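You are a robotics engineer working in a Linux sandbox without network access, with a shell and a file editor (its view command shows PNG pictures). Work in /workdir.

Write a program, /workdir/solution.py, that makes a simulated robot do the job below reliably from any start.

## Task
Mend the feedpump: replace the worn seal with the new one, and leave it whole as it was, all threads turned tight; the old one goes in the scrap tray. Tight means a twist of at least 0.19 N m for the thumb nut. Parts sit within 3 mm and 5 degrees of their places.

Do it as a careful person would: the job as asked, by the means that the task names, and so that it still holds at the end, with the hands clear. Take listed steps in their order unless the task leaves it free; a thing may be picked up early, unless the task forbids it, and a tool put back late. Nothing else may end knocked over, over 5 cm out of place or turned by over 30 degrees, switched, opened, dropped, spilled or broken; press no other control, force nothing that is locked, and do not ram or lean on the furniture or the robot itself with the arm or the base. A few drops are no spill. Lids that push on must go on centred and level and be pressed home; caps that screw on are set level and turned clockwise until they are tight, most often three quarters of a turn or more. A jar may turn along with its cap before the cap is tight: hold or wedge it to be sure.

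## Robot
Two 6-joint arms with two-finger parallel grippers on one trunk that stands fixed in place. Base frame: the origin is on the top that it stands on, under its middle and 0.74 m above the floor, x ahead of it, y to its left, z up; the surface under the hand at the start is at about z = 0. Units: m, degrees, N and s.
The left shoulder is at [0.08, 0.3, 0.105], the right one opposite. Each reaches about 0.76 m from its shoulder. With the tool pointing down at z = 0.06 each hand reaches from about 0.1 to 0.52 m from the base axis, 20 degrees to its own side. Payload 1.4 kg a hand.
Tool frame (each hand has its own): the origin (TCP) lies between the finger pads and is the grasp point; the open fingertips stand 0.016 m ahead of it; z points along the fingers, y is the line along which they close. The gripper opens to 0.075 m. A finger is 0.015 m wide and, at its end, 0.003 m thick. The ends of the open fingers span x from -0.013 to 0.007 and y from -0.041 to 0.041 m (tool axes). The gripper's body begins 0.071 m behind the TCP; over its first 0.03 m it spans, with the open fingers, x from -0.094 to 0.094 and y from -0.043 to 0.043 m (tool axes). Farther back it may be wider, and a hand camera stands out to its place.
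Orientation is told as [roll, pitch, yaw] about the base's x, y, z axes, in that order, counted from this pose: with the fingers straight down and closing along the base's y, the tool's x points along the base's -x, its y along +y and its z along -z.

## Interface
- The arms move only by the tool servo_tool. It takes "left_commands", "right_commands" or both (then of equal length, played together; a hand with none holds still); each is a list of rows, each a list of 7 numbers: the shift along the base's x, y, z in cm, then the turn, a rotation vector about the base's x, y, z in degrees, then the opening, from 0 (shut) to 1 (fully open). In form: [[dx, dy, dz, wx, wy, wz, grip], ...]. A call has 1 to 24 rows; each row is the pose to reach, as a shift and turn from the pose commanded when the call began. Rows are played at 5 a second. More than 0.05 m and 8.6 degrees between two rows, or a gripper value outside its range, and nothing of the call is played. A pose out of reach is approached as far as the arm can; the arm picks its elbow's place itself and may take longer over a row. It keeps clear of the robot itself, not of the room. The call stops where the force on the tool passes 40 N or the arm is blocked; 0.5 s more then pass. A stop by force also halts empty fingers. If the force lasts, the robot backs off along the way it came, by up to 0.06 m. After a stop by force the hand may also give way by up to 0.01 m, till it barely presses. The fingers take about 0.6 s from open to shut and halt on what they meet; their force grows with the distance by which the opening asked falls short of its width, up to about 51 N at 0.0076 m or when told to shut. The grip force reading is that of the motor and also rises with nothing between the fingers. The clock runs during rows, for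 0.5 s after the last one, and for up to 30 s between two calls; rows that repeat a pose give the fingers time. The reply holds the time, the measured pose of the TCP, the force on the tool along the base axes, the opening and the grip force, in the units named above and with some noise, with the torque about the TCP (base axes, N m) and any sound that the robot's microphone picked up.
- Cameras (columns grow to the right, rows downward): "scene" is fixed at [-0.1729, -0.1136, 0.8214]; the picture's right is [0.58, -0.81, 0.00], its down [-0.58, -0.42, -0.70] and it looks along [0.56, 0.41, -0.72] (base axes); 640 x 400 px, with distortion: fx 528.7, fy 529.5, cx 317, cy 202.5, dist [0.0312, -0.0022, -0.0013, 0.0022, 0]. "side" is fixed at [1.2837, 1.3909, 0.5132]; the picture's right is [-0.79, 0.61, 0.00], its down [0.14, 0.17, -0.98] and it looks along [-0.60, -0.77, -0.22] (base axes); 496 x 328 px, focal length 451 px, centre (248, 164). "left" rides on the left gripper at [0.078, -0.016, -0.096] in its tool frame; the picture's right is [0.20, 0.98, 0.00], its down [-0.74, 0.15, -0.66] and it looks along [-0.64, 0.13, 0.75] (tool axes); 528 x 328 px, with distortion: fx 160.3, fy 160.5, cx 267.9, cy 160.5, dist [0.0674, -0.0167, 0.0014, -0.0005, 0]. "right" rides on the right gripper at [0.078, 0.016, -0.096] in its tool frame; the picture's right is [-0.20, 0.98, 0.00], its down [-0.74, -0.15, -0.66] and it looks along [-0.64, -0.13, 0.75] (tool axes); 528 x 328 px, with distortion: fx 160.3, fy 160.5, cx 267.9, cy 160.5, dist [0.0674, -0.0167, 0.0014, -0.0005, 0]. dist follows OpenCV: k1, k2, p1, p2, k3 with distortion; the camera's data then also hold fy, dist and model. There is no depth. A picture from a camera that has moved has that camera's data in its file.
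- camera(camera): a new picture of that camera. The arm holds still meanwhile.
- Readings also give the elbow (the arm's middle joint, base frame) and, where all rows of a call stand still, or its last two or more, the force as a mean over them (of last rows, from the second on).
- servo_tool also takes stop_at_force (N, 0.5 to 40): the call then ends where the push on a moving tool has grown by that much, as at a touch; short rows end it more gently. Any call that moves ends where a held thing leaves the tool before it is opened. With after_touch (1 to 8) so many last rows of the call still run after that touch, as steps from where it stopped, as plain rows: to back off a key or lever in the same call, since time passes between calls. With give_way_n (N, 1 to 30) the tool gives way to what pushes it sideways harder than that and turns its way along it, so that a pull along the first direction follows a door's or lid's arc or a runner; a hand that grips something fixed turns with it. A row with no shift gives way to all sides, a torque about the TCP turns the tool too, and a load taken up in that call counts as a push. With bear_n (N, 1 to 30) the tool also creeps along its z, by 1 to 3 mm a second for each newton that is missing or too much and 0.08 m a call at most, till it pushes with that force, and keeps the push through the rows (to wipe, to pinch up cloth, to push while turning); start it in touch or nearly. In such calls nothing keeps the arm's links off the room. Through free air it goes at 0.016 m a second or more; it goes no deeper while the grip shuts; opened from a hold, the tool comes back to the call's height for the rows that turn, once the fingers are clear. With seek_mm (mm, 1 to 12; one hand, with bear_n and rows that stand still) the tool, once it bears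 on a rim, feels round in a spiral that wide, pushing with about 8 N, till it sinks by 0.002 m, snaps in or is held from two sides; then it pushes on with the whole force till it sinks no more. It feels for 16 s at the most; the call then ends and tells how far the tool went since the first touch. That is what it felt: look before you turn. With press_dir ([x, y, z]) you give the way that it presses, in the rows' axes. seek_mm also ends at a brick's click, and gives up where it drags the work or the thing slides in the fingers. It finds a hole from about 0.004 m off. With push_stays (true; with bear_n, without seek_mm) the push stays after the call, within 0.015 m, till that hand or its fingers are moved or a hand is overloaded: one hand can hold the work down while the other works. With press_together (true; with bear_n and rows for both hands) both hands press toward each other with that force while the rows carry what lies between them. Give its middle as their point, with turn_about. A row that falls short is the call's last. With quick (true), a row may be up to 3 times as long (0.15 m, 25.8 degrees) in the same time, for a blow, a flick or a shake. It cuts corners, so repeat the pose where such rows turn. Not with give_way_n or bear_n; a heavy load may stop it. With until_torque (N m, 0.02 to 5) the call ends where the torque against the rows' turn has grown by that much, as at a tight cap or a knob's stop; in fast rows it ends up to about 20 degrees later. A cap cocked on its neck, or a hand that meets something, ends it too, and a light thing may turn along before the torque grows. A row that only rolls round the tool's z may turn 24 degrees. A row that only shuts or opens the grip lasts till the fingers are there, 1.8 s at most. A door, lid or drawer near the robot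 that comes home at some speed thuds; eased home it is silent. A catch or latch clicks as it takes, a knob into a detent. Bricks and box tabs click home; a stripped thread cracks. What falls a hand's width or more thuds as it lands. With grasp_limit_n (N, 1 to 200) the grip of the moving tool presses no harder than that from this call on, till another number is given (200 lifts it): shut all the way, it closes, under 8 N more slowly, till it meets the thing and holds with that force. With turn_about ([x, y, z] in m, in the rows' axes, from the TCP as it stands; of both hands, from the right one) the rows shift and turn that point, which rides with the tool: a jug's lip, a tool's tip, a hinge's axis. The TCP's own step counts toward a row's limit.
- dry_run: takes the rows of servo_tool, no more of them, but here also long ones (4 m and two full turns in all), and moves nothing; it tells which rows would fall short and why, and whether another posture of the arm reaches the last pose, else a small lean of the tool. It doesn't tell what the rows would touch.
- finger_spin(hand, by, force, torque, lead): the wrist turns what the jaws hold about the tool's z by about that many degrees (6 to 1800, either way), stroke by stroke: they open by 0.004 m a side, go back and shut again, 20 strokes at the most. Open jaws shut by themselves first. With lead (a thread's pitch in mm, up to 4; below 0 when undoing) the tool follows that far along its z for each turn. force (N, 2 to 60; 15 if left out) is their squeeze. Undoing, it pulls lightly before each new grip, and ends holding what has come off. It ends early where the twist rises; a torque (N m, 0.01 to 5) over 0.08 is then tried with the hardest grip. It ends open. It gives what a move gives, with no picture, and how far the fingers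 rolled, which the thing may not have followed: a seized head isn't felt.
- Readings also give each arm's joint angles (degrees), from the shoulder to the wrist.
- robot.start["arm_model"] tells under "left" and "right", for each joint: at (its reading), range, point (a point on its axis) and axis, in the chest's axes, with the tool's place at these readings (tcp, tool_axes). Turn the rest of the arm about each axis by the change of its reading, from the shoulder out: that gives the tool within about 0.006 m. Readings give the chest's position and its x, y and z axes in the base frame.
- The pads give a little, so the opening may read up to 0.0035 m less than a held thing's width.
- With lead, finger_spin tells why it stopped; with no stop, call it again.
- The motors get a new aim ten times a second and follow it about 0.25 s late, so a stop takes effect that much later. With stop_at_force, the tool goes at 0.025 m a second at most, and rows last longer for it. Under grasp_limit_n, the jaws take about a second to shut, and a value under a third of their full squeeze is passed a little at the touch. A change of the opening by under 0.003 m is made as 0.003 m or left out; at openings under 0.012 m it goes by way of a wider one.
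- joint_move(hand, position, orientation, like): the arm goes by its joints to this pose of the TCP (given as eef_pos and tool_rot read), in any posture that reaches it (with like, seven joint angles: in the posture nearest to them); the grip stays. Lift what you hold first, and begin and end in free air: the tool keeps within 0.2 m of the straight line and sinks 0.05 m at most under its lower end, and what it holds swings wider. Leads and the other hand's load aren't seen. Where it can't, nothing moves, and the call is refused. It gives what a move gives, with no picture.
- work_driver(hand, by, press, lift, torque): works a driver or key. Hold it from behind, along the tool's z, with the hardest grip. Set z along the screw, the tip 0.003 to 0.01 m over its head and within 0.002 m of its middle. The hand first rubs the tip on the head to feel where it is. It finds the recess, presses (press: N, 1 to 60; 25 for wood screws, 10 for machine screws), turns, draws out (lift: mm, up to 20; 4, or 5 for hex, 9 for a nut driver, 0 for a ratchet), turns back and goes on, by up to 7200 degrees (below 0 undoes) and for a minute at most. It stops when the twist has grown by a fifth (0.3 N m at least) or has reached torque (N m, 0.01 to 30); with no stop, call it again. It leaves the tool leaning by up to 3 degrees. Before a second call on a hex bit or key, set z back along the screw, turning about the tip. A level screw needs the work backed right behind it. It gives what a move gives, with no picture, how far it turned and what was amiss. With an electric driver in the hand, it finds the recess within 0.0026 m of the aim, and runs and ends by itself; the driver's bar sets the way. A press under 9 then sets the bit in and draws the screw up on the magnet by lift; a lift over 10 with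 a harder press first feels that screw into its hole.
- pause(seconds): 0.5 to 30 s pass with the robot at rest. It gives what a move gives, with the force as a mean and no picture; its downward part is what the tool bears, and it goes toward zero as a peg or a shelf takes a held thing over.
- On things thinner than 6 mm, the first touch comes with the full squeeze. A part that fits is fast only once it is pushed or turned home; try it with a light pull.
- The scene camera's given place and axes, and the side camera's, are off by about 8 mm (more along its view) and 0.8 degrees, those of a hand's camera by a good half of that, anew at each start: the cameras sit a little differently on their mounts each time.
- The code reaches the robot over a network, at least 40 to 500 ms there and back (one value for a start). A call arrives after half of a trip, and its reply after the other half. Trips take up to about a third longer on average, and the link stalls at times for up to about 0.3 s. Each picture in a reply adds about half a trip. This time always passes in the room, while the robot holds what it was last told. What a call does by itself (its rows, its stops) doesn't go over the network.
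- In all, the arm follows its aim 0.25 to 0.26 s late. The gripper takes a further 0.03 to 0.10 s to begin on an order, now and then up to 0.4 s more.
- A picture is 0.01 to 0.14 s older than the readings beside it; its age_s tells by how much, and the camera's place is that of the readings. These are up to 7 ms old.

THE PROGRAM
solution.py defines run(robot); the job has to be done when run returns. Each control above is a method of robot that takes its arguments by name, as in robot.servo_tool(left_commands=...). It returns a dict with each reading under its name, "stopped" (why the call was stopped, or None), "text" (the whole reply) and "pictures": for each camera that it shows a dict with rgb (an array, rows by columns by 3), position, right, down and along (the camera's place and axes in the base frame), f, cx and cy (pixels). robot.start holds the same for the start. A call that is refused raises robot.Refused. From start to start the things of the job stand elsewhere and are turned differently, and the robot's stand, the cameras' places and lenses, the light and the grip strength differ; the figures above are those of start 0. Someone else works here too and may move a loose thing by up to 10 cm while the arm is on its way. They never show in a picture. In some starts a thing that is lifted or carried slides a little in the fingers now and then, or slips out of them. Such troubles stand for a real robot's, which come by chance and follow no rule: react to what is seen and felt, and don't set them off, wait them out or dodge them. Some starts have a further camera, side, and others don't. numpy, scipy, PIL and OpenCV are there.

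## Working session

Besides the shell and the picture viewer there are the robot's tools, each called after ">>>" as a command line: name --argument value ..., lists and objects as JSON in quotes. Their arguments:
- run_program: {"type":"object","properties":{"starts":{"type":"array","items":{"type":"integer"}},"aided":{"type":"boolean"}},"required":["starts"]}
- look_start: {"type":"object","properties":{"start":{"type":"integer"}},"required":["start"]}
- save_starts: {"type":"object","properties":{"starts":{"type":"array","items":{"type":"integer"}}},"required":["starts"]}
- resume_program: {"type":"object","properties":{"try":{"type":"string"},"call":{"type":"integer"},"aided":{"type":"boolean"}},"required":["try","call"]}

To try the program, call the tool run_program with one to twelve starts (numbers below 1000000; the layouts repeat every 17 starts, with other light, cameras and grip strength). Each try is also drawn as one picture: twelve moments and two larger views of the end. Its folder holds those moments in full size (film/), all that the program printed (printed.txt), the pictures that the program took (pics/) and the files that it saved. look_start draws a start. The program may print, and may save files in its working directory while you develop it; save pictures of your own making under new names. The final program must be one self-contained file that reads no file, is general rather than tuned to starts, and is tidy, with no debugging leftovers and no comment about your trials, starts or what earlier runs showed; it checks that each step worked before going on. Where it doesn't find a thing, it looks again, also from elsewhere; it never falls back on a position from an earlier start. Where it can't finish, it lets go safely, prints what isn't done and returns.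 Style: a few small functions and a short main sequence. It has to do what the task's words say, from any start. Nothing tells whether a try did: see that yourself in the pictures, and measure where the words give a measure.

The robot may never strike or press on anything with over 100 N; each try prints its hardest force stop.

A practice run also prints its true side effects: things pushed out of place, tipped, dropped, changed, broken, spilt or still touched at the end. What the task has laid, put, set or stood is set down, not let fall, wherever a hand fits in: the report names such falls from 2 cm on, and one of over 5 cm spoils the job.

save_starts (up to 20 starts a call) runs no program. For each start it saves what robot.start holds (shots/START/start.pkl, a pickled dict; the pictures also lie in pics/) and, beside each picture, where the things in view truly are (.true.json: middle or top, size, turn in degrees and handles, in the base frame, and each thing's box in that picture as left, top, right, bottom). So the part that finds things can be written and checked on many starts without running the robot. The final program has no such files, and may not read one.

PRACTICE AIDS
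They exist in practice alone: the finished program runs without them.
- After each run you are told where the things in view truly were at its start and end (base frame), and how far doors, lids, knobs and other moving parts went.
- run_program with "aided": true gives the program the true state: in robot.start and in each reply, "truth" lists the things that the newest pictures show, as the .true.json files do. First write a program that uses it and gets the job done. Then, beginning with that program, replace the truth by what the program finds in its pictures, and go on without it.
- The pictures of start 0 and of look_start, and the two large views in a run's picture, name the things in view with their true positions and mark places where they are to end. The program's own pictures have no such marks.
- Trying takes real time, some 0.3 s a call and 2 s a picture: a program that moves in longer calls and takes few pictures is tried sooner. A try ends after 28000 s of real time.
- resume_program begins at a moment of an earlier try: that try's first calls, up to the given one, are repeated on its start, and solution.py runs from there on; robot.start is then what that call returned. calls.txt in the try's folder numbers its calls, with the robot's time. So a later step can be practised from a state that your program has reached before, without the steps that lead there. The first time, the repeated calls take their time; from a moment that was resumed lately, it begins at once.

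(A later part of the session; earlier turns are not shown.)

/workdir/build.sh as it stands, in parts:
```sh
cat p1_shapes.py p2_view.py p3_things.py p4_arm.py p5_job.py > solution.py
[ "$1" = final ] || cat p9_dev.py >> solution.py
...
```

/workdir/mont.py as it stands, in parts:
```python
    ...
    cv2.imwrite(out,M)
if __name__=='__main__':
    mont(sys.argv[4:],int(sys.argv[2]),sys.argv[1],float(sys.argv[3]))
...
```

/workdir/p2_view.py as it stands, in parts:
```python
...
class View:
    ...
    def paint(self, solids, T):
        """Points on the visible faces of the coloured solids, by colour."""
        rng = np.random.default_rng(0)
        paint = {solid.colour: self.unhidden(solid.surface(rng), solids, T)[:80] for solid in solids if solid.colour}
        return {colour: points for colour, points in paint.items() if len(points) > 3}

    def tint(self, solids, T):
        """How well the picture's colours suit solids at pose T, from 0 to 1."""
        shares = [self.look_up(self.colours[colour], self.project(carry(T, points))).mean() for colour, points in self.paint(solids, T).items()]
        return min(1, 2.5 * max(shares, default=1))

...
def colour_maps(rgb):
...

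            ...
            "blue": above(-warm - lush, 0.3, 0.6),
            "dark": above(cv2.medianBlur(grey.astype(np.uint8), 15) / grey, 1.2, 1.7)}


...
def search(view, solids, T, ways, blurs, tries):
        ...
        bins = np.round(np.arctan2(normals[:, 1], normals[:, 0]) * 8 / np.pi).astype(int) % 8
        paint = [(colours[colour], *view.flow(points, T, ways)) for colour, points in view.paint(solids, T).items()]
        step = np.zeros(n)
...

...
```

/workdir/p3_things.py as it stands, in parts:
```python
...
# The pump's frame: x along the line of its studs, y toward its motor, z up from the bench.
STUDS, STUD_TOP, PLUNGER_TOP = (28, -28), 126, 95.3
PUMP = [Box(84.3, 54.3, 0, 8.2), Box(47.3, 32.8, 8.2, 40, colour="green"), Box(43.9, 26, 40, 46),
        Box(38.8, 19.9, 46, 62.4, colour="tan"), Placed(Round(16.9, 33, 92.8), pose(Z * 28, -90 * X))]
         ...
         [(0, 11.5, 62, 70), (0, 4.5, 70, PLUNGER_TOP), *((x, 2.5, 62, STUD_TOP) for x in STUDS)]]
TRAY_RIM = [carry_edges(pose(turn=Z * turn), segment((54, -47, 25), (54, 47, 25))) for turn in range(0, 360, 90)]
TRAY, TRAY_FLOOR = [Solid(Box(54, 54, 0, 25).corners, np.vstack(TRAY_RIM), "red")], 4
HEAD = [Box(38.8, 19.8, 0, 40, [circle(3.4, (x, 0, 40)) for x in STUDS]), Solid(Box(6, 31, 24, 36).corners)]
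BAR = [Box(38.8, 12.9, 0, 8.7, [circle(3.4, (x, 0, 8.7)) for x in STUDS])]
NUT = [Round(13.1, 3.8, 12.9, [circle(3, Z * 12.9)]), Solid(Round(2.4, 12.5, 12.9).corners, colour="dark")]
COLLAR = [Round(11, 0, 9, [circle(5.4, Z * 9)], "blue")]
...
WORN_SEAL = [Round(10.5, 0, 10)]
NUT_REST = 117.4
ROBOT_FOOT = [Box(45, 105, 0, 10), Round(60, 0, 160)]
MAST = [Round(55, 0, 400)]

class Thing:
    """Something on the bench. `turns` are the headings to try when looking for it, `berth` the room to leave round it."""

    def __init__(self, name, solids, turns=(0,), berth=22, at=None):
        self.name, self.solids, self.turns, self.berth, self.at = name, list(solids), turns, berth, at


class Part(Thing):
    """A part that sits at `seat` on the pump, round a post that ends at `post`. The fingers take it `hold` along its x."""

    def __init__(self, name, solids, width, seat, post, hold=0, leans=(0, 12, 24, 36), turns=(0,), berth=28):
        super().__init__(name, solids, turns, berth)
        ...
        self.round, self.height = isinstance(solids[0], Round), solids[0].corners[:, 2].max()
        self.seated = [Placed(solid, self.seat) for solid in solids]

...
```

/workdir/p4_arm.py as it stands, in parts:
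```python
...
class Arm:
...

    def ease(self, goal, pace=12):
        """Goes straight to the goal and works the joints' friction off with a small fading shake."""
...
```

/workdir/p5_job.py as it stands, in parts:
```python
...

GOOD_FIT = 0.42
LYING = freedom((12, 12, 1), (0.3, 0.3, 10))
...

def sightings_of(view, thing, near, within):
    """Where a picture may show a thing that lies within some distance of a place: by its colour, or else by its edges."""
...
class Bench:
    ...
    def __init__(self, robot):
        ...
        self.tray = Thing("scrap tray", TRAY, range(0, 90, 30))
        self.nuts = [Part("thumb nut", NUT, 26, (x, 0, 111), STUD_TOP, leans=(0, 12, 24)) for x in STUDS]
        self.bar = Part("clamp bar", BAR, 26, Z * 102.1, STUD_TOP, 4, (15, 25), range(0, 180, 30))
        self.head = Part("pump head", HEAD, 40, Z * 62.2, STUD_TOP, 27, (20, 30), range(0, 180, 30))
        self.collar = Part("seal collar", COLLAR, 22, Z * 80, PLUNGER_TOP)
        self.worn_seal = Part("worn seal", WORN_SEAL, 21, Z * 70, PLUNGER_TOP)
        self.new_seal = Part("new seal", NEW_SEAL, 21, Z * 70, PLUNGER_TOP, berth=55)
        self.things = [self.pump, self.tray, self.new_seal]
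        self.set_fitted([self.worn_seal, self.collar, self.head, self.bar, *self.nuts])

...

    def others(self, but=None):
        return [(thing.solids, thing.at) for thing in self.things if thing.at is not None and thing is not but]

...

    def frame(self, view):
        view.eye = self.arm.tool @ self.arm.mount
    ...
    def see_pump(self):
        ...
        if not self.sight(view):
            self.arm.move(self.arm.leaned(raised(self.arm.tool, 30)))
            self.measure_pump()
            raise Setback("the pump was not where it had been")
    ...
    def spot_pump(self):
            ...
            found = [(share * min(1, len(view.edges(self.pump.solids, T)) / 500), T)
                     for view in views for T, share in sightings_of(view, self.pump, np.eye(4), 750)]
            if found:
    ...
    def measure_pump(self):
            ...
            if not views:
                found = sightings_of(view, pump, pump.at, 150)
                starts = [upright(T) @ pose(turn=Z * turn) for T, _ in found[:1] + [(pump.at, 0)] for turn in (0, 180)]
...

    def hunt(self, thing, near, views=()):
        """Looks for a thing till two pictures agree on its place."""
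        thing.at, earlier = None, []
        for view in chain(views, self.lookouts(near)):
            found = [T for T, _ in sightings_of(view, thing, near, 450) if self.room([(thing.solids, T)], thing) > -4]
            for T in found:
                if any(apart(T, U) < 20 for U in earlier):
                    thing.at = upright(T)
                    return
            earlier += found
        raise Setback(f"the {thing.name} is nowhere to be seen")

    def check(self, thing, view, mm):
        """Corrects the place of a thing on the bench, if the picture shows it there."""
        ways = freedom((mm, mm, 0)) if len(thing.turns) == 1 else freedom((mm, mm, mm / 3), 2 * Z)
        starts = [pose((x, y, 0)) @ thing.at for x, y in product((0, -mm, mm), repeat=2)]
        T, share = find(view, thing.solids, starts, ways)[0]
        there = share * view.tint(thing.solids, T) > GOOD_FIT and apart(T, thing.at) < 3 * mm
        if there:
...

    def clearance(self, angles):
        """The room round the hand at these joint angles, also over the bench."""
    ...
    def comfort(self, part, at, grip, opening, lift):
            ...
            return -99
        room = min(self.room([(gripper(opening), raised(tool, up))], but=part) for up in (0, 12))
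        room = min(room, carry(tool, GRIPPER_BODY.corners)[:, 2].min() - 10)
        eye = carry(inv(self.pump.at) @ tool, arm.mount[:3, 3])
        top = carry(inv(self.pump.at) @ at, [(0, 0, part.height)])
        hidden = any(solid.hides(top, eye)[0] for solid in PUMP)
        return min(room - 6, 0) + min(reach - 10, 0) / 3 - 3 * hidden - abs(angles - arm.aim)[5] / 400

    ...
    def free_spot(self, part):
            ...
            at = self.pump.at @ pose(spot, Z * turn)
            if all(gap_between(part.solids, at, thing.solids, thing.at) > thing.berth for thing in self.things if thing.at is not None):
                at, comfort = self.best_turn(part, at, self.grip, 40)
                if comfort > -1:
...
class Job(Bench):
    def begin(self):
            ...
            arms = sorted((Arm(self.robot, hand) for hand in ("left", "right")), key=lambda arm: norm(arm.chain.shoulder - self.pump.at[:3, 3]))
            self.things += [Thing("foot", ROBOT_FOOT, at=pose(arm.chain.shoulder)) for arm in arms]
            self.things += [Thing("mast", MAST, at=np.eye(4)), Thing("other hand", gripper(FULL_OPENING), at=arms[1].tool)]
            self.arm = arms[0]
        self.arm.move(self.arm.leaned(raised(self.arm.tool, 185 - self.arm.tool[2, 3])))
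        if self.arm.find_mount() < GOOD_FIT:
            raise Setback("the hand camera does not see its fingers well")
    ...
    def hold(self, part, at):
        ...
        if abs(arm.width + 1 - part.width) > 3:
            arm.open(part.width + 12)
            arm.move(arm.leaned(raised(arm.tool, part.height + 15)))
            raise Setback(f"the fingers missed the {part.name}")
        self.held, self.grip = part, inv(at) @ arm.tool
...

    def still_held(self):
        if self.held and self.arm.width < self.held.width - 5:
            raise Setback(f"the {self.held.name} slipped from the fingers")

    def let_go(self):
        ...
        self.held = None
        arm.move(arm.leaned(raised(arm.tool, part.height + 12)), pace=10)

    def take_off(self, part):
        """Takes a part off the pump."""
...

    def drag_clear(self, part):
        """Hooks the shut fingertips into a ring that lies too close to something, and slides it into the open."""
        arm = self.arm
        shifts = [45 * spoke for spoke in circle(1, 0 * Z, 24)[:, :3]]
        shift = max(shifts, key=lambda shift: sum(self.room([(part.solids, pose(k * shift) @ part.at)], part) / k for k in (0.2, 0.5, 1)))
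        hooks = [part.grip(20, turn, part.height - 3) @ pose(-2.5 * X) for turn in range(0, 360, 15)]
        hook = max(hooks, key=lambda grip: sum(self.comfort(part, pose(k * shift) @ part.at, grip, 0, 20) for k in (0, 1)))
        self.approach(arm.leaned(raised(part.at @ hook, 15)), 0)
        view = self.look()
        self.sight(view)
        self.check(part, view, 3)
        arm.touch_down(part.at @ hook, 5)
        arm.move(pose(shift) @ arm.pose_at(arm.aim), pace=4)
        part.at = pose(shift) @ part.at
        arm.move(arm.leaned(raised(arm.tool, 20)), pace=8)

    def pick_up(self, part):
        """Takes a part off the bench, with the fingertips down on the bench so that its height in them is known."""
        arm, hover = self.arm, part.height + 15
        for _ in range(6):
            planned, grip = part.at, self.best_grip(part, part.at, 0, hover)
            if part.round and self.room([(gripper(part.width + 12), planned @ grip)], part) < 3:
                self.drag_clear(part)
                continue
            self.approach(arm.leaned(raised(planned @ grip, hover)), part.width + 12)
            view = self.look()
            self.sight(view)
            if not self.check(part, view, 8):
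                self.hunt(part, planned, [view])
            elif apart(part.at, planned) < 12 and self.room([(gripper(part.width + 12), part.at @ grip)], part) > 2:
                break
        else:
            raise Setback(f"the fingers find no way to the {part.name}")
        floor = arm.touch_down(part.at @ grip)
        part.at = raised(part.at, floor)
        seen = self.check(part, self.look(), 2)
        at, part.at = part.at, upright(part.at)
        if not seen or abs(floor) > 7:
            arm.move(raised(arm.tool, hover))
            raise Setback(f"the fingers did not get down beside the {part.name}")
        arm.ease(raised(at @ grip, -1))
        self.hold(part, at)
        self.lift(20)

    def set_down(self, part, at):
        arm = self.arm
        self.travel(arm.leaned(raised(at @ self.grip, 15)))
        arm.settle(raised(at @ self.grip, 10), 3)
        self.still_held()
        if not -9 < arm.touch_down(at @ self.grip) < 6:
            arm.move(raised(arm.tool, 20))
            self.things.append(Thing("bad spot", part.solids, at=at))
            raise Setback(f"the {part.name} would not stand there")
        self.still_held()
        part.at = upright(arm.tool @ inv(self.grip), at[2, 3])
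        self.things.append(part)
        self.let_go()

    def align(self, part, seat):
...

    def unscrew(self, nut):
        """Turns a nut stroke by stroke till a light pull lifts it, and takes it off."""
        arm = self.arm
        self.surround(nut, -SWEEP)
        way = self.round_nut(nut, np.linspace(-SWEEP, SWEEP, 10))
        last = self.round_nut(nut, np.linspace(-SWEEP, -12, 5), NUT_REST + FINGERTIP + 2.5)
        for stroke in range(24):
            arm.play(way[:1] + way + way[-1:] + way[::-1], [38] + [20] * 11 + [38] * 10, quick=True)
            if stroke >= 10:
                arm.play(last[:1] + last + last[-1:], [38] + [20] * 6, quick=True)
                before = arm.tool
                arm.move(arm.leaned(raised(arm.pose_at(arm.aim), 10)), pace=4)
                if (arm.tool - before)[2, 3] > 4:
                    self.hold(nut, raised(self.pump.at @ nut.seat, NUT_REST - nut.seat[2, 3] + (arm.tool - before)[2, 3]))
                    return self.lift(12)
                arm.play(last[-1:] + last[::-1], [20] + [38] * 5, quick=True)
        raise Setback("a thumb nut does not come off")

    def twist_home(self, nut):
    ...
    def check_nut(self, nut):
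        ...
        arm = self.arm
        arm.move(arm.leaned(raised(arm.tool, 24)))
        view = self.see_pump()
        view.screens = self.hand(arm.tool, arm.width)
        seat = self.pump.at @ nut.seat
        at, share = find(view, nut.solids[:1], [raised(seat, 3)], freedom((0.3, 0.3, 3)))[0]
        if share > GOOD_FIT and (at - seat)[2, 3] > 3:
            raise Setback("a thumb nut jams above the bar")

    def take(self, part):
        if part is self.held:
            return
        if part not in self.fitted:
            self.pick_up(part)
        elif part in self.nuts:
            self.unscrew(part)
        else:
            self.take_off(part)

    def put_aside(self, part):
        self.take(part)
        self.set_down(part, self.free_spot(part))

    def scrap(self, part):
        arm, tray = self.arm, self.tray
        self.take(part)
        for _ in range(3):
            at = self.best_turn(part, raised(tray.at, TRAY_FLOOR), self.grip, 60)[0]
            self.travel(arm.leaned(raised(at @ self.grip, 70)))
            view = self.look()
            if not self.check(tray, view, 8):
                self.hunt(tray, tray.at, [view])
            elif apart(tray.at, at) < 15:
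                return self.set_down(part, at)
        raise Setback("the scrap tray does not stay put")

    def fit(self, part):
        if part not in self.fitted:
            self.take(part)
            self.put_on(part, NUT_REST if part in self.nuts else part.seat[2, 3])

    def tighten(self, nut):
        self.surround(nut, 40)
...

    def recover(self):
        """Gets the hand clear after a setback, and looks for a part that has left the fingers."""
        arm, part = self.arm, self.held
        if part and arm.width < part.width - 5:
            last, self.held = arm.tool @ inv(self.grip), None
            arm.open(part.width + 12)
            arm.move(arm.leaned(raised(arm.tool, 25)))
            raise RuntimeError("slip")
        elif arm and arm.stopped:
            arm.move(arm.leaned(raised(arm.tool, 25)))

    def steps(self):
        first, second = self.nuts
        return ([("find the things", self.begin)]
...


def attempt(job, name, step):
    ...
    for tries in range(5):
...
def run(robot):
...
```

```bash
cd /workdir && mkdir -p old/v019 && cp p*.py old/v019/ && cat > tmp/e1.py <<'EOF'
from ed import *
edit('p3_things.py',
('''STUDS, STUD_TOP, PLUNGER_TOP = (28, -28), 126, 95.3
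PUMP = [Box(84.3, 54.3, 0, 8.2), Box(47.3, 32.8, 8.2, 40, colour="green"), Box(43.9, 26, 40, 46),''',
'''STUDS, STUD_TOP, PLUNGER_TOP, PLATE_TOP, TRAY_FLOOR = (28, -28), 126, 95.3, 8.2, 4
PUMP = [Box(84.3, 54.3, 0, PLATE_TOP), Box(47.3, 32.8, PLATE_TOP, 40, colour="green"), Box(43.9, 26, 40, 46),'''),
('''TRAY_RIM = [carry_edges(pose(turn=Z * turn), segment((54, -47, 25), (54, 47, 25))) for turn in range(0, 360, 90)]
TRAY, TRAY_FLOOR = [Solid(Box(54, 54, 0, 25).corners, np.vstack(TRAY_RIM), "red")], 4
''','''QUARTERS = [pose(turn=Z * turn) for turn in range(0, 360, 90)]
TRAY_RIM = np.vstack([carry_edges(T, segment((54, -47, 25), (54, 47, 25))) for T in QUARTERS])
TRAY = [Solid(Box(54, 54, 0, TRAY_FLOOR).corners, TRAY_RIM, "red")] + [Solid(carry(T, Box(2, 54, 0, 25).corners + 52 * X)) for T in QUARTERS]
'''),
('NUT_REST = 117.4\n',''),
('''        self.name, self.solids, self.turns, self.berth, self.at = name, list(solids), turns, berth, at
''','''        self.name, self.solids, self.turns, self.berth, self.at = name, list(solids), turns, berth, at
        self.painted = next((solid for solid in solids if solid.colour), None)
'''),
('''    """A part that sits at `seat` on the pump, round a post that ends at `post`. The fingers take it `hold` along its x."""

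    def __init__(self, name, solids, width, seat, post, hold=0, leans=(0, 12, 24, 36), turns=(0,), berth=28):''',
'''    """A part that rests at `seat` on the pump, round a post that ends at `post`; screwed tight it sits `thread` lower.

    The fingers take it across its `width`, `hold` along its x from its middle, with one of the `leans`.
    """

    def __init__(self, name, solids, width, seat, post, hold=0, leans=(0, 12, 24, 36), turns=(0,), berth=28, thread=0):'''),
('''        self.seated = [Placed(solid, self.seat) for solid in solids]''',
'''        self.home = raised(self.seat, -thread)
        self.seated = [Placed(solid, self.home) for solid in solids]'''))

edit('p5_job.py',
('''Part("thumb nut", NUT, 26, (x, 0, 111), STUD_TOP, leans=(0, 12, 24))''','''Part("thumb nut", NUT, 26, (x, 0, 117.4), STUD_TOP, leans=(0, 12, 24), thread=6.4)'''),
('''        self.things = [self.pump, self.tray, self.new_seal]
''','''        self.things, self.obstacles = [self.pump, self.tray, self.new_seal], []
'''),
('''for thing in self.things if thing.at is not None and thing is not but]''','''for thing in self.things + self.obstacles if thing.at is not None and thing is not but]'''),
('sightings_of(view, self.pump, np.eye(4), 750)','self.sightings(view, self.pump, np.eye(4), 750)'),
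('found = sightings_of(view, pump, pump.at, 150)','found = self.sightings(view, pump, pump.at, 150)'),
('''    def frame(self, view):''','''    def laid(self, thing, T):
        """Pose T, set upright on what is under it: the bench or, for a part, also the pump's plate or the tray's floor."""
        under = [base.solids[0].corners[:, 2].max() for base in (self.pump, self.tray) if isinstance(thing, Part) and base.at is not None
                 and base.solids[0].gap(carry(inv(base.at), [(*T[:2, 3], 2)])) < 0]
        return upright(T, max(under, default=0))

    def sightings(self, view, thing, near, within):
        """Where a picture may show a thing that lies within some distance of a place: by its colour, or else by its edges."""
        def shown(T):
            return len(view.edges(thing.solids, T)) / len(thing.solids[0].lines)

        if thing.painted:
            spots = [pose(spot) for spot in view.patches(thing.painted) if apart(pose(spot), near) < within][:8]
        else:
            spots = [pose((x, y, 0)) @ near for x, y in product(range(-120, 121, 20), repeat=2)]
        spots = [T for T in (self.laid(thing, spot) for spot in spots) if thing.painted or shown(T) > 0.4]
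        starts = [T @ pose(turn=Z * turn) for T in spots for turn in thing.turns]
        found = [(T, share * view.tint(thing.solids, T)) for T, share in find(view, thing.solids, starts, LYING, most=4)]
        return [(T, share) for T, share in found if share > GOOD_FIT and shown(T) > (0.2 if thing.painted else 0.4)]

    def frame(self, view):'''),
('''            self.things += [Thing("foot", ROBOT_FOOT, at=pose(arm.chain.shoulder)) for arm in arms]
            self.things += [Thing("mast", MAST, at=np.eye(4)), Thing("other hand", gripper(FULL_OPENING), at=arms[1].tool)]
''','''            self.obstacles += [Thing("foot", ROBOT_FOOT, at=pose(arm.chain.shoulder)) for arm in arms]
            self.obstacles += [Thing("mast", MAST, at=np.eye(4)), Thing("other hand", gripper(FULL_OPENING), at=arms[1].tool)]
'''),
('''for thing in self.things if thing.at is not None):
                at, comfort''','''for thing in self.things + self.obstacles):
                at, comfort'''),
('range(0, 180, 30))\n        self.head','range(-90, 90, 30))\n        self.head'),
('range(0, 180, 30))\n        self.collar','range(-90, 90, 30))\n        self.collar'),
)
swap('p5_job.py','sightings_of','')
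swap('p5_job.py','hunt','''
    def hunt(self, thing, near, views=()):
        """Looks for a thing till two pictures agree on its place."""
        thing.at, earlier = None, []
        known = [other for other in self.things if other.at is not None]
        for view in chain(views, self.lookouts(near)):
            found = [self.laid(thing, T) for T, _ in self.sightings(view, thing, near, 450)]
            found = [T for T in found if all(gap_between(thing.solids, T, other.solids, other.at) > -4 for other in known)]
            for T in found:
                if any(apart(T, U) < 20 for U in earlier):
                    thing.at = T if T[:2, 0] @ near[:2, 0] > 0 else T @ pose(turn=180 * Z)
                    return
            earlier += found
        raise Setback(f"the {thing.name} is nowhere to be seen")
''')
edit('p5_job.py',('there = share * view.tint(thing.solids, T) > GOOD_FIT and','there = share * view.tint(thing.solids, T) > (FAINT_FIT if thing.painted else GOOD_FIT) and'),
('GOOD_FIT = 0.42','GOOD_FIT, FAINT_FIT = 0.42, 0.27'))
swap('p5_job.py','travel','''
    def route(self, goal, room):
        """The lowest way to a goal that leaves this room: how far it rises at both ends, and the joint angles between."""
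        arm = self.arm
        ends = arm.pose_at(arm.aim), goal

        @cache
        def stop(end, lift):
            angles = arm.angles_for(arm.leaned(raised(ends[end], lift)))
            return angles if arm.chain.margin(angles) > -1 and self.clearance(angles) > room else None

        for up, over in sorted(product(LIFTS, repeat=2), key=sum):
            first, last = stop(0, up), stop(1, over)
            if first is not None and last is not None:
                span = difference(arm.pose_at(last), arm.pose_at(first))
                way = list(np.linspace(first, last, 4 * int(max(norm(span[:3]) / 30, abs(last - first).max() / 7.5)) + 5))
                if all(self.clearance(angles) > room for k in (2, 0, 1, 3) for angles in way[k::4]):
                    return up, over, way[::4]
        return None

    def travel(self, goal, room=12):
        """Goes up, across and down to the goal."""
        arm, route = self.arm, self.route(goal, room) or self.route(goal, 4)
        if not route:
            raise Setback("the hand finds no clear way")
        up, over, way = route
        if up:
            arm.move(arm.pose_at(way[0]))
        arm.play(way[1:])
        if over:
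            arm.move(goal)
''')
edit('p5_job.py',('return min(room - 6, 0) + min(reach - 10, 0) / 3','return min(room - 6, 0) + min(room - 15, 0) / 15 + min(reach - 10, 0) / 3'))
swap('p5_job.py','take_off','''
    def grasp(self, part):
        """Takes hold of a part that rests on the pump."""
        arm, fitted = self.arm, self.fitted
        self.set_fitted([other for other in fitted if other is not part])
        grip = self.best_grip(part, self.pump.at @ part.seat, 2, part.post + 12 - part.seat[2, 3])
        self.set_fitted(fitted)
        self.approach(arm.leaned(raised(self.pump.at @ part.seat @ grip, part.height + 10)), part.width + 12)
        self.see_pump()
        arm.settle(self.pump.at @ part.seat @ grip, 1.5, pace=8)
        self.hold(part, self.pump.at @ part.seat)

    def lift_off(self):
        """Lifts the held part clear of its post."""
        self.lift(max(self.held.post + 12 - self.held_at()[2, 3], 5))
''')
swap('p5_job.py','drag_clear','''
    def drag_clear(self, part):
        """Hooks the shut fingertips into a ring that lies too close to something, and slides it into the open."""
        def gain(shift):
            gaps = np.array([self.room([(part.solids, pose(k * shift) @ part.at)], part) for k in (0, 0.1, 0.25, 0.5, 0.75, 1)])
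            return min(gaps[-1], 30) + 10 * (gaps.min() - gaps[0]) + gaps[1] - norm(shift) / 30

        arm = self.arm
        shift = max((spot[:3] for length in (30, 60) for spot in circle(length, 0 * Z, 24)), key=gain)
        hooks = [part.grip(20, turn, part.height - 3) @ pose(-2.5 * X) for turn in range(0, 360, 15)]
        hook = max(hooks, key=lambda grip: sum(self.comfort(part, pose(k * shift) @ part.at, grip, 0, 20) for k in (0, 1)))
        self.approach(arm.leaned(raised(part.at @ hook, 15)), 0)
        if self.look_at(part, 4):
            arm.touch_down(part.at @ hook, 5)
            arm.move(pose(shift) @ arm.pose_at(arm.aim), pace=4)
            part.at = self.laid(part, pose(shift) @ part.at)
            arm.rise(20)
''')
edit('p5_job.py',('''    def clearance(self, angles):''','''    def look_at(self, thing, mm):
        """Tells whether a thing is still about where it was, and if not, finds it."""
        view, was = self.look(), thing.at
        self.sight(view)
        if not self.check(thing, view, mm):
            self.hunt(thing, was, [view])
            return False
        return apart(thing.at, was) < 12

    def clearance(self, angles):'''),
('''    def others(self, but=None):''','''    def held_at(self):
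        return self.arm.tool @ inv(self.grip)

    def others(self, but=None):'''))
swap('p5_job.py','pick_up','''
    def pick_up(self, part):
        """Takes a part off the bench, with the fingertips down on the bench so that its height in them is known."""
        arm, hover, opening = self.arm, part.height + 15, part.width + 12
        for _ in range(6):
            grip = self.best_grip(part, part.at, 0, hover)
            if part.round and self.finger_room(part, grip) < 3:
                self.drag_clear(part)
                continue
            self.approach(arm.leaned(raised(part.at @ grip, hover)), opening)
            if self.look_at(part, 8) and self.finger_room(part, grip) > 2:
                break
        else:
            raise Setback(f"the fingers find no way to the {part.name}")
        floor = arm.touch_down(part.at @ grip)
        part.at = raised(part.at, floor)
        seen = self.check(part, self.look(), 3)
        at, part.at = part.at, self.laid(part, part.at)
        if not seen or abs(floor) > 10:
            raise Setback(f"the fingers did not get down beside the {part.name}")
        arm.ease(raised(at @ grip, -1))
        self.hold(part, at)
        self.lift(20)

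    def finger_room(self, part, grip):
        """The room beside the open fingers, in a grip on a part that lies on something."""
        return self.room([(gripper(part.width + 12), raised(part.at @ grip, 3.5 if part.at[2, 3] > 3 else 0))], part)
''')
swap('p5_job.py','set_down','''
    def set_down(self, part, at):
        arm = self.arm
        self.travel(arm.leaned(raised(at @ self.grip, 15)))
        arm.settle(raised(at @ self.grip, 10), 3)
        self.still_held()
        if not -12 < arm.touch_down(at @ self.grip) < 8:
            self.obstacles.append(Thing("uneven spot", part.solids, at=at))
            raise Setback(f"the {part.name} would not stand there")
        self.still_held()
        part.at = upright(self.held_at(), at[2, 3])
        self.things.append(part)
        self.let_go()
''')
swap('p5_job.py','put_on','''
    def put_on(self, part):
        """Sets the held part over its post and lowers it till it rests."""
        arm = self.arm
        seat = inv(self.pump.at) @ self.best_turn(part, self.pump.at @ part.seat, self.grip, part.post - part.seat[2, 3])[0]
        over = self.align(part, seat)
        for x, y in FEELING:
            arm.ease(arm.leaned(pose((x, y, -10)) @ self.pump.at @ over @ self.grip), pace=5)
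            self.still_held()
            if self.held_at()[2, 3] < part.post - 3.5:
                break
        else:
            raise Setback(f"the {part.name} did not go on")
        height = arm.touch_down(self.pump.at @ seat @ self.grip, 10)
        self.still_held()
        if abs(height) > 2.5:
            raise Setback(f"the {part.name} did not come to rest at its seat")
        self.set_fitted(self.fitted + [part])
        self.let_go()
''')
swap('p5_job.py','unscrew','''
    def unscrew(self, nut):
        """Turns a nut stroke by stroke till a light pull lifts it, and ends holding it."""
        arm = self.arm
        for strokes in (12, 4, 4, 4):
            self.surround(nut, -SWEEP)
            way = self.round_nut(nut, np.linspace(-SWEEP, SWEEP, 10))
            for _ in range(strokes):
                arm.play(way[:1] + way + way[-1:] + way[::-1], [38] + [20] * 11 + [38] * 10, quick=True)
            self.grasp(nut)
            arm.ease(arm.leaned(raised(arm.pose_at(arm.aim), 11)), pace=6)
            self.still_held()
            if self.held_at()[2, 3] > nut.seat[2, 3] + 5:
                return
            self.set_fitted(self.fitted + [nut])
            self.let_go()
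        raise Setback("a thumb nut does not come off")
''')
edit('p5_job.py',('''        seat = self.pump.at @ nut.seat
        at, share = find(view, nut.solids[:1], [raised(seat, 3)], freedom((0.3, 0.3, 3)))[0]
        if share > GOOD_FIT and (at - seat)[2, 3] > 3:''','''        home = self.pump.at @ nut.home
        at, share = find(view, nut.solids[:1], [raised(home, 3)], freedom((0.3, 0.3, 3)))[0]
        if share > GOOD_FIT and (at - home)[2, 3] > 3:'''),
('''        arm.move(arm.leaned(raised(arm.tool, 24)))
''','''        arm.rise(24)
'''),
('''        arm.move(arm.leaned(raised(arm.tool, part.height + 12)), pace=10)
''','''        arm.rise(part.height + 12)
'''),
('''            arm.open(part.width + 12)
            arm.move(arm.leaned(raised(arm.tool, part.height + 15)))
            raise Setback(f"the fingers missed''','''            arm.open(part.width + 12)
            raise Setback(f"the fingers missed'''),
('''            self.arm.move(self.arm.leaned(raised(self.arm.tool, 30)))
''','''            self.arm.rise(30)
'''),
('''        self.arm.move(self.arm.leaned(raised(self.arm.tool, 185 - self.arm.tool[2, 3])))
''','''        self.arm.rise(185 - self.arm.tool[2, 3])
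'''),
('''    def still_held(self):
        if self.held and self.arm.width < self.held.width - 5:
''','''    def slipped(self):
        return self.held and self.arm.width < self.held.width - 5

    def still_held(self):
        if self.slipped():
'''))
edit('p4_arm.py',('''    def ease(self, goal, pace=12):''','''    def rise(self, by):
        self.move(self.leaned(raised(self.tool, by)), pace=10)

    def ease(self, goal, pace=12):'''))
swap('p5_job.py','take','''
    def take(self, part):
        if part in self.things:
            self.pick_up(part)
        elif part in self.fitted:
            (self.unscrew if part in self.nuts else self.grasp)(part)
            self.lift_off()
''')
swap('p5_job.py','put_aside','''
    def put_aside(self, part):
        if part not in self.things:
            self.take(part)
            self.set_down(part, self.free_spot(part))
''')
swap('p5_job.py','scrap','''
    def scrap(self, part):
        arm, tray = self.arm, self.tray
        if part in self.things and gap_between(part.solids, part.at, tray.solids[:1], tray.at) < 1 < part.at[2, 3]:
            return
        self.take(part)
        for _ in range(3):
            self.travel(arm.leaned(raised(self.best_turn(part, self.laid(part, tray.at), self.grip, 60)[0] @ self.grip, 70)))
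            if self.look_at(tray, 8):
                return self.set_down(part, self.best_turn(part, self.laid(part, tray.at), self.grip, 60)[0])
        raise Setback("the scrap tray does not stay put")
''')
swap('p5_job.py','fit','''
    def fit(self, part):
        if part not in self.fitted:
            self.take(part)
            self.put_on(part)
''')
swap('p5_job.py','recover','''
    def recover(self):
        """Gets the hand clear after a setback. It puts down what it holds, and looks for what is missing."""
        arm, part = self.arm, self.held
        if arm is None:
            return
        on_post = part and apart(self.held_at(), self.pump.at @ part.seat) < 8
        if self.slipped():
            self.held, part.at, part.last_at = None, None, self.held_at()
            self.things.append(part)
            arm.open(part.width + 12)
            if on_post:
                self.grasp(part)
        if self.held:
            self.lift_off() if on_post else self.lift(20)
            self.put_aside(part)
        else:
            arm.open(max(arm.width, arm.opening))
            arm.rise(25)
        for thing in self.things:
            if thing.at is None and thing.last_at is not None:
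                self.hunt(thing, thing.last_at)
''')
edit('p5_job.py',('        thing.at, earlier = None, []\n','        thing.at, thing.last_at, earlier = None, near, []\n'),
('''            print("Not done:", ", ".join(name for name, _ in steps[k:]))
''','''            attempt(job, "let go", job.give_up)
            print("Not done:", ", ".join(name for name, _ in steps[k:]))
'''),
('''    def steps(self):''','''    def give_up(self):
        """Puts down what the hand holds, and takes the hand away."""
        self.things = [thing for thing in self.things if thing.at is not None]
        self.recover()
        if self.arm:
            self.withdraw()

    def steps(self):'''))
edit('p3_things.py',('''        self.painted = next(''','''        self.last_at = None
        self.painted = next('''))
EOF
cd tmp && python3 e1.py && cd .. && sed -i 's/^\n\n\n//' p5_job.py && sh build.sh && sed -n 1,14p p5_job.py
```

```text
# ---------------------------------------------------------------- seeing and moving about the bench

GOOD_FIT, FAINT_FIT = 0.42, 0.27
LYING = freedom((12, 12, 1), (0.3, 0.3, 10))
LIFTS = (0, 10, 20, 35, 50, 70, 90, 110, 130, 155, 180)




def upright(T, height=0):
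    return pose((*T[:2, 3], height), Z * np.degrees(np.arctan2(T[1, 0], T[0, 0])))
```

```bash
cd /workdir && cat > tmp/e1.py <<'EOF'
from ed import *
edit('p5_job.py',('180)\n\n\n\n\ndef upright','180)\n\n\ndef upright'))
swap('p5_job.py','finger_room','')
swap('p5_job.py','laid','''
    def floor(self, T):
        """The pump's plate or the tray's floor, if one of them is under this pose."""
        return next((base.solids[0] for base in (self.pump, self.tray)
                     if base.at is not None and base.solids[0].gap(carry(inv(base.at), [(*T[:2, 3], 2)])) < 0), None)

    def laid(self, thing, T):
        """Pose T, set upright on what is under it."""
        floor = isinstance(thing, Part) and self.floor(T)
        return upright(T, floor.corners[:, 2].max() if floor else 0)

    def finger_room(self, part, at, grip, opening):
        """The room round the hand in a grip on a part at this pose; the floor under the part does not count."""
        floor = self.floor(at)
        return min(gap_between(gripper(opening), raised(at @ grip, up), [solid for solid in solids if solid is not floor], T)
                   for solids, T in self.others(part) for up in (0, 12))
''')
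edit('p5_job.py',
('''        room = min(self.room([(gripper(opening), raised(tool, up))], but=part) for up in (0, 12))
        room = min(room, carry(tool, GRIPPER_BODY.corners)[:, 2].min() - 10)
''','''        room = min(self.finger_room(part, at, grip, opening), carry(tool, GRIPPER_BODY.corners)[:, 2].min() - 10)
'''),
('self.finger_room(part, grip) < 3','self.finger_room(part, part.at, grip, opening) < 3'),
('self.finger_room(part, grip) > 2','self.finger_room(part, part.at, grip, opening) > 2'),
('gap_between(part.solids, part.at, tray.solids[:1], tray.at) < 1 < part.at[2, 3]','self.floor(part.at) is tray.solids[0]'),
('arm.open(max(arm.width, arm.opening))','arm.open(min(1.3 * arm.width, FULL_OPENING))'),
('self.lift(20)\n\n\n    def set_down','self.lift(20)\n\n    def set_down'),
('''            self.lift_off() if on_post else self.lift(20)
''','''            self.lift(part.post + 12 - self.held_at()[2, 3] if on_post else 20)
'''),
('''            self.lift_off()
''','''            self.lift(part.post + 12 - self.held_at()[2, 3])
'''))
swap('p5_job.py','lift_off','')
edit('p5_job.py',('self.hold(part, self.pump.at @ part.seat)\n\n\n','self.hold(part, self.pump.at @ part.seat)\n\n'))
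EOF
cd tmp && python3 e1.py && cd .. && sh build.sh && cat > tmp/h6.py <<'EOF'
# offline test of sightings for parked parts: pictures of a run with truth
exec(open('/workdir/tmp/lp.py').read())
import sys,re
from multiprocessing import Pool
NAMES={'clamp bar':'bar','pump head':'head','seal collar':'collar','thumb nut':'nut','worn seal':'worn_seal','new seal':'new_seal'}
def fresh(j0):
    j=Job(RB); j.arm=j0.arm; j.survey=j0.survey; j.pump.at=j0.pump.at; j.tray.at=j0.tray.at
    old=dict(zip(('n0','n1','bar','head','collar','worn_seal','new_seal'),(*j0.nuts,j0.bar,j0.head,j0.collar,j0.worn_seal,j0.new_seal)))
    new=dict(zip(old,(*j.nuts,j.bar,j.head,j.collar,j.worn_seal,j.new_seal)))
    j.things=[j.pump,j.tray]
    for k in old:
        if old[k] in j0.things: new[k].at=old[k].at; j.things.append(new[k])
    j.set_fitted([new[k] for k in old if old[k] in j0.fitted])
    j.obstacles=[Thing(t.name,t.solids,at=t.at) for t in j0.things+getattr(j0,'obstacles',[]) if t.name in('foot','mast','other hand')]
    return j
def one(a):
    run,k=a; out=[]
    j=fresh(state(run,k)); P=pics(run)
    n0=int(re.search(r'==== step %d .* call (\d+)'%k,open(f'/workdir/runs/{run}/log.txt').read()).group(1))
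    n=min(m for m in P if m>n0)
    v=view(j,P,n); j.sight(v); rng=np.random.default_rng(k)
    for part in [t for t in j.things if isinstance(t,Part)]:
        true=part.at; part.at=None; j.frame(v); a=rng.uniform(0,6.3)
        near=pose((80*np.cos(a),80*np.sin(a),0))@true@pose(turn=Z*rng.uniform(-20,20))
        vis=len(v.edges(part.solids,true))/len(part.solids[0].lines)
        t=time.time(); f=j.sightings(v,part,near,450); t=time.time()-t
        f=[(T,s) for T,s in f if all(gap_between(part.solids,j.laid(part,T),o.solids,o.at)>-4 for o in j.things if o.at is not None)]
        out.append((run,n,part.name,round(vis,2),round(norm(v.eye[:3,3]-true[:3,3])),max([round(s,2) for T,s in f if apart(T,true)<10],default=0),[(tuple((inv(j.pump.at)@T)[:2,3].round()),round(s,2)) for T,s in f if apart(T,true)>=10],round(t,1)))
        part.at=true
    return out
if __name__=='__main__':
    jobs=[(f'019_start{s}',k) for s in (3,4,6,7,8,9,11) for k in (5,6,7,8,9)]
    with Pool(os.cpu_count()) as p: res=sum(p.map(one,jobs),[])
    pickle.dump(res,open('/workdir/tmp/h6.pkl','wb'))
    for name in NAMES:
        r=[x for x in res if x[2]==name]; vis=[x for x in r if x[3]>0.45]
        print(name,'n',len(r),'visible',len(vis),'found',sum(x[5]>0 for x in vis),'false',sum(len(x[6])>0 for x in r),'t',np.mean([x[7] for x in r] or [0]).round(1))
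        print('   missed',[(x[0][4:],x[1],x[3],x[4]) for x in vis if not x[5]][:12])
        print('   false',[(x[0][4:],x[1],[(int(a[0][0]),int(a[0][1]),a[1]) for a in x[6][:2]]) for x in r if x[6]][:8])
EOF
nproc; cd tmp && time OMP_NUM_THREADS=1 python3 h6.py
```

```text
2
clamp bar n 35 visible 9 found 9 false 6 t 2.1
   missed []
   false [('start3', 108, [(-104, 29, 0.52)]), ('start3', 179, [(-44, -42, 0.47)]), ('start6', 140, [(-143, -115, 0.44), (-142, -115, 0.44)]), ('start8', 107, [(-236, 103, 0.62)]), ('start8', 162, [(-262, 93, 0.79)]), ('start9', 165, [(-71, 17, 0.5), (-71, 17, 0.5)])]
pump head n 35 visible 20 found 7 false 7 t 4.2
   missed [('start3', 161, 0.77, 188), ('start3', 179, 0.63, 206), ('start4', 125, 0.6, 327), ('start4', 143, 0.63, 267), ('start6', 162, 0.75, 280), ('start6', 188, 0.54, 193), ('start7', 110, 0.48, 323), ('start8', 107, 0.63, 373), ('start8', 162, 0.73, 424), ('start9', 110, 0.49, 318), ('start9', 143, 0.78, 277), ('start9', 188, 0.57, 192)]
   false [('start4', 143, [(-335, 14, 0.43)]), ('start6', 140, [(-180, 116, 0.64), (-192, 124, 0.61)]), ('start8', 107, [(-124, 35, 0.52)]), ('start8', 162, [(-219, 79, 0.64), (-218, 79, 0.63)]), ('start9', 143, [(-225, -254, 0.46), (-192, -191, 0.42)]), ('start9', 165, [(-86, -257, 0.43)]), ('start11', 167, [(-214, -198, 0.58), (-215, -198, 0.57)])]
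seal collar n 21 visible 15 found 15 false 0 t 0.1
   missed []
   false []
thumb nut n 70 visible 52 found 30 false 26 t 0.3
   missed [('start3', 108, 0.9, 254), ('start3', 108, 0.9, 280), ('start3', 124, 0.9, 248), ('start3', 124, 0.9, 275), ('start3', 161, 0.86, 147), ('start3', 161, 0.88, 151), ('start3', 179, 0.64, 167), ('start4', 125, 0.66, 275), ('start6', 110, 0.71, 290), ('start6', 123, 0.73, 286), ('start6', 140, 0.9, 223), ('start7', 110, 0.9, 246)]
   false [('start3', 108, [(-186, 247, 0.49), (27, 213, 0.49)]), ('start3', 108, [(-186, 247, 0.49), (27, 213, 0.49)]), ('start3', 124, [(26, 215, 0.53), (27, 214, 0.52)]), ('start3', 124, [(26, 215, 0.53), (27, 214, 0.52)]), ('start3', 179, [(-165, -160, 0.67)]), ('start3', 179, [(-165, -160, 0.67)]), ('start4', 110, [(84, 242, 0.77)]), ('start4', 110, [(84, 242, 0.77)])]
worn seal n 21 visible 1 found 0 false 5 t 0.3
   missed [('start7', 143, 0.62, 206)]
   false [('start6', 140, [(55, -91, 0.81), (55, -91, 0.81)]), ('start6', 162, [(17, -159, 0.87), (17, -159, 0.82)]), ('start7', 143, [(96, -23, 0.94), (96, -23, 0.94)]), ('start7', 196, [(55, -99, 0.42)]), ('start8', 162, [(100, -100, 0.84), (100, -100, 0.8)])]
new seal n 21 visible 15 found 14 false 0 t 0.1
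   missed [('start3', 108, 0.65, 320)]
   false []
real	2m25.016s
user	4m18.567s
sys	0m0.909s
```

```bash
cd /workdir && cat > tmp/v3.py <<'EOF'
exec(open('/workdir/tmp/lp.py').read())
ims=[rgb(pics('019_start%d'%s),n) for s,n in [(3,161),(3,179),(6,162),(7,143),(8,162),(9,143)]]
cv2.imwrite('/workdir/tmp/a.png',np.vstack([np.hstack(ims[i:i+3]) for i in (0,3)]))
EOF
python3 tmp/v3.py
```

```text
(no output)
```

View /workdir/tmp/a.png

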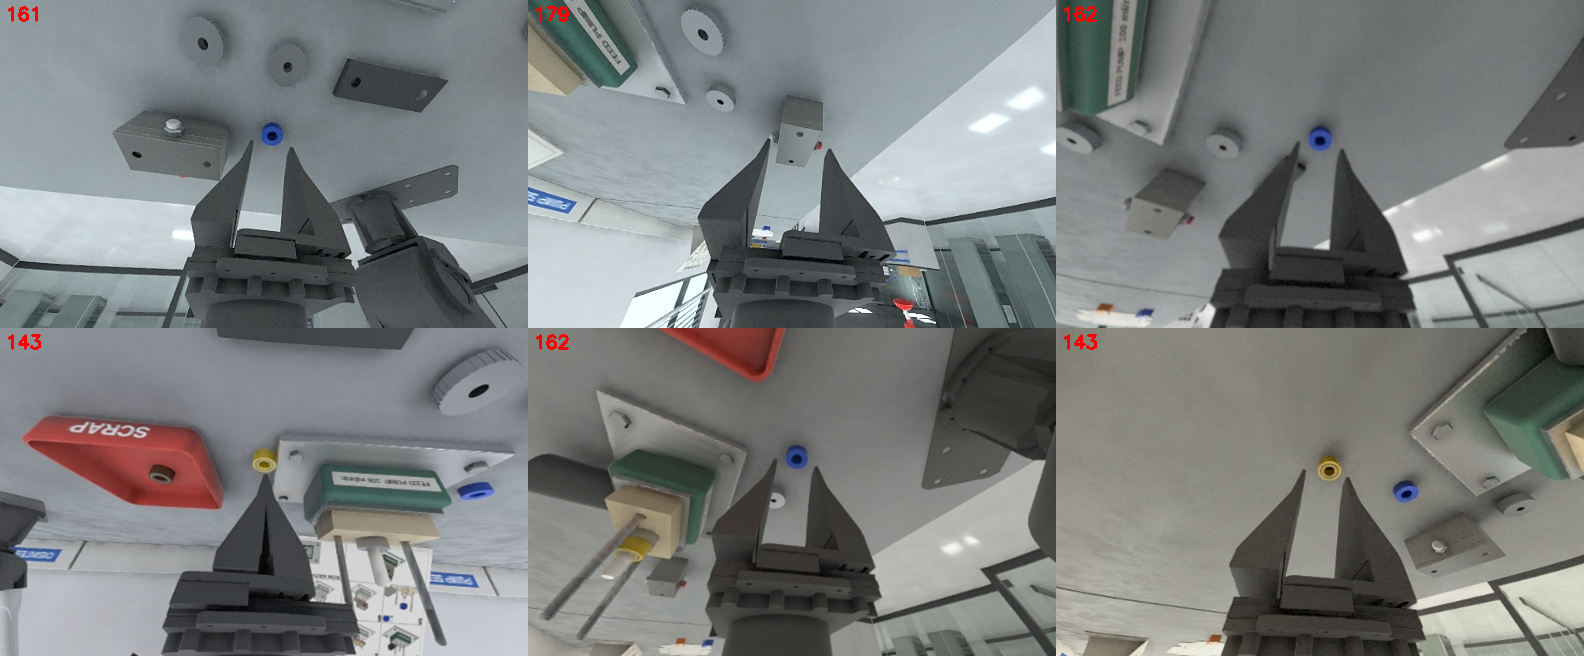

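```bash
cd /workdir && cat > tmp/e1.py <<'EOF'
from ed import *
edit('p3_things.py',
('''HEAD = [Box(38.8, 19.8, 0, 40, [circle(3.4, (x, 0, 40)) for x in STUDS]), Solid(Box(6, 31, 24, 36).corners)]
''','''HOLE = Round(2.4, -0.4, 0).corners
HEAD = [Box(38.8, 19.8, 0, 40, [circle(3.4, (x, 0, 40)) for x in STUDS]), Solid(Box(6, 31, 24, 36).corners),
        *(Solid(HOLE + (x, 0, 40), colour="dark") for x in STUDS)]
'''),
('Solid(Round(2.4, 12.5, 12.9).corners, colour="dark")','Solid(HOLE + Z * 12.9, colour="dark")'))
edit('p2_view.py',
('''        rng = np.random.default_rng(0)
        paint = {solid.colour: self.unhidden(solid.surface(rng), solids, T)[:80] for solid in solids if solid.colour}
        return {colour: points for colour, points in paint.items() if len(points) > 3}
''','''        rng = np.random.default_rng(0)
        paint = [(solid.colour, self.unhidden(solid.surface(rng), solids, T)[:80]) for solid in solids if solid.colour]
        return [(colour, points) for colour, points in paint if len(points) > 3]
'''),
('for colour, points in self.paint(solids, T).items()]','for colour, points in self.paint(solids, T)]'),
('for colour, points in view.paint(solids, T).items()]','for colour, points in view.paint(solids, T)]'),
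('np.uint8), 15) / grey','np.uint8), 21) / grey'),
('"""Points on the visible faces of the coloured solids, by colour."""','"""The colour of each coloured solid in view, with points on its visible faces."""'))
edit('p5_job.py',('STUD_TOP, 27, (20, 30), range(-90, 90, 30))','STUD_TOP, 27, (20, 30), range(0, 360, 30))'))
swap('p5_job.py','sightings','''
    def vacant(self, thing, T):
        """Tells whether a thing could lie at this pose without being inside another."""
        corners = thing.solids[0].corners
        core = carry(T, np.vstack([share * corners + (1 - share) * corners.mean(axis=0) for share in (0, 0.3, 0.6)]))
        return all(solid.gap(carry(inv(other.at), core)) > 0
                   for other in self.things if other is not thing and other.at is not None for solid in other.solids)

    def sightings(self, view, thing, near, within):
        """Where a picture may show a thing that lies within some distance of a place: by its colour, or else by its edges."""
        def likely(T):
            shown = len(view.edges(thing.solids, T)) / len(thing.solids[0].lines)
            return shown > (0.2 if thing.painted else 0.4) and self.vacant(thing, self.laid(thing, T))

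        if thing.painted:
            spots = [pose(spot) for spot in view.patches(thing.painted) if apart(pose(spot), near) < within][:8]
            to_middle = pose(-thing.painted.corners.mean(axis=0))
        else:
            spots = [pose((x, y, 0)) @ near for x, y in product(range(-120, 121, 20), repeat=2)]
            spots, to_middle = [T for T in spots if likely(self.laid(thing, T))], np.eye(4)
        starts = [self.laid(thing, T @ pose(turn=Z * turn) @ to_middle) for T in spots for turn in thing.turns]
        found = [(T, share * view.tint(thing.solids, T)) for T, share in find(view, thing.solids, starts, LYING, most=6)]
        return [(T, share) for T, share in found if share > thing.least_fit and likely(T)]
''')
edit('p5_job.py',('> (FAINT_FIT if thing.painted else GOOD_FIT) and','> thing.least_fit and'),('GOOD_FIT, FAINT_FIT = 0.42, 0.27\n',''),
('''        known = [other for other in self.things if other.at is not None]
''',''),('''            found = [T for T in found if all(gap_between(thing.solids, T, other.solids, other.at) > -4 for other in known)]
''',''))
edit('p3_things.py',('''if solid.colour), None)
''','''if solid.colour), None)
        self.least_fit = FAINT_FIT if self.painted and isinstance(self, Part) else GOOD_FIT
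'''),('\n\n\nclass Thing:','\nGOOD_FIT, FAINT_FIT = 0.42, 0.27\n\n\nclass Thing:'))
edit('tmp/h6.py',('f=j.sightings(v,part,near,450)','f=j.sightings(v,part,near,170)'),("        f=[(T,s) for T,s in f if all(gap_between(part.solids,j.laid(part,T),o.solids,o.at)>-4 for o in j.things if o.at is not None)]\n",""))
EOF
cd tmp && python3 e1.py && cd .. && sh build.sh && cd tmp && time OMP_NUM_THREADS=1 python3 h6.py; cat > t.py <<'EOF'
exec(open('/workdir/tmp/base.py').read())
for s in range(17):
    st,tr=shot(s); P=inv(tr['pump'])
    print(s,tr['pump'][:2,3].round(),[(k,(P@tr[k])[:2,3].round().astype(int).tolist(),int(np.degrees(np.arctan2((P@tr[k])[1,0],(P@tr[k])[0,0])))) for k in ('leaflet','new seal') if k in tr])
EOF
python3 t.py
```

```text
clamp bar n 35 visible 9 found 9 false 4 t 1.9
   missed []
   false [('start6', 140, [(-143, -115, 0.44), (-142, -115, 0.44)]), ('start8', 107, [(-236, 103, 0.63), (-236, 103, 0.62)]), ('start8', 162, [(-262, 93, 0.79)]), ('start9', 165, [(-71, 17, 0.5), (-71, -7, 0.46)])]
pump head n 35 visible 20 found 15 false 12 t 1.9
   missed [('start3', 124, 0.77, 323), ('start4', 125, 0.6, 327), ('start8', 107, 0.63, 373), ('start8', 162, 0.73, 424), ('start9', 110, 0.49, 318)]
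   false [('start3', 141, [(-295, -37, 0.35)]), ('start3', 161, [(-154, -476, 0.3)]), ('start4', 125, [(-106, -61, 0.64)]), ('start6', 110, [(-80, 24, 0.31)]), ('start6', 140, [(-134, 77, 0.29)]), ('start6', 188, [(-46, -126, 0.33)]), ('start7', 125, [(-101, -50, 0.32)]), ('start7', 196, [(-290, -265, 0.41)])]
seal collar n 21 visible 15 found 15 false 0 t 0.1
   missed []
   false []
thumb nut n 70 visible 52 found 35 false 18 t 0.4
   missed [('start3', 108, 0.9, 280), ('start3', 124, 0.9, 275), ('start3', 179, 0.64, 167), ('start4', 110, 0.9, 268), ('start4', 125, 0.66, 275), ('start6', 110, 0.9, 258), ('start6', 110, 0.71, 290), ('start6', 123, 0.9, 253), ('start6', 123, 0.73, 286), ('start6', 140, 0.9, 223), ('start8', 107, 0.7, 299), ('start9', 110, 0.89, 243)]
   false [('start3', 108, [(-52, -87, 0.33)]), ('start3', 124, [(-50, -95, 0.29)]), ('start3', 161, [(11, -369, 0.3)]), ('start4', 125, [(-142, -45, 0.28)]), ('start4', 143, [(-66, -83, 0.43)]), ('start7', 196, [(17, -373, 0.29)]), ('start7', 218, [(-64, 25, 0.3), (-59, -44, 0.29)]), ('start7', 218, [(-64, 25, 0.3), (-59, -44, 0.29)])]
worn seal n 21 visible 1 found 0 false 0 t 0.4
   missed [('start7', 143, 0.62, 206)]
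   false []
new seal n 21 visible 15 found 14 false 0 t 0.1
   missed [('start3', 108, 0.65, 320)]
   false []
0 [392. 272.] [('leaflet', [66, 320], -17), ('new seal', [23, 112], 155)]
1 [322. 202.] [('leaflet', [28, 317], -8), ('new seal', [-179, -71], 88)]
2 [322. 202.] [('leaflet', [-45, 335], 13), ('new seal', [-119, -89], -143)]
3 [357. 237.] [('leaflet', [-55, 281], -11), ('new seal', [-145, -32], -83)]
4 [322. 202.] [('leaflet', [-4, 293], -2), ('new seal', [-131, 90], -50)]
5 [322. 202.] [('leaflet', [34, 294], -10), ('new seal', [-105, 37], -147)]
6 [392. 272.] [('leaflet', [-70, 380], 2), ('new seal', [54, -91], -166)]
7 [322. 202.] [('leaflet', [-98, 343], -4), ('new seal', [95, -25], -45)]
8 [357. 308.] [('leaflet', [113, 321], 7), ('new seal', [-51, -112], 38)]
9 [322. 202.] [('leaflet', [11, 336], -10), ('new seal', [-146, 84], 89)]
10 [322. 343.] [('leaflet', [81, 247], 18), ('new seal', [24, -76], 93)]
11 [357. 237.] [('leaflet', [74, 282], 20), ('new seal', [-286, -76], -8)]
12 [357. 237.] [('leaflet', [-83, 387], 0), ('new seal', [-142, -169], 164)]
13 [322. 202.] [('leaflet', [-31, 344], 13), ('new seal', [-37, 66], 34)]
14 [286. 166.] [('leaflet', [-106, 378], 0), ('new seal', [-141, 126], -140)]
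15 [235. -80.] [('leaflet', [25, 329], 10), ('new seal', [-234, -13], 49)]
16 [357. 237.] [('leaflet', [-30, 249], -8), ('new seal', [-128, -19], 103)]
real	1m44.478s
user	3m4.657s
sys	0m0.793s
```

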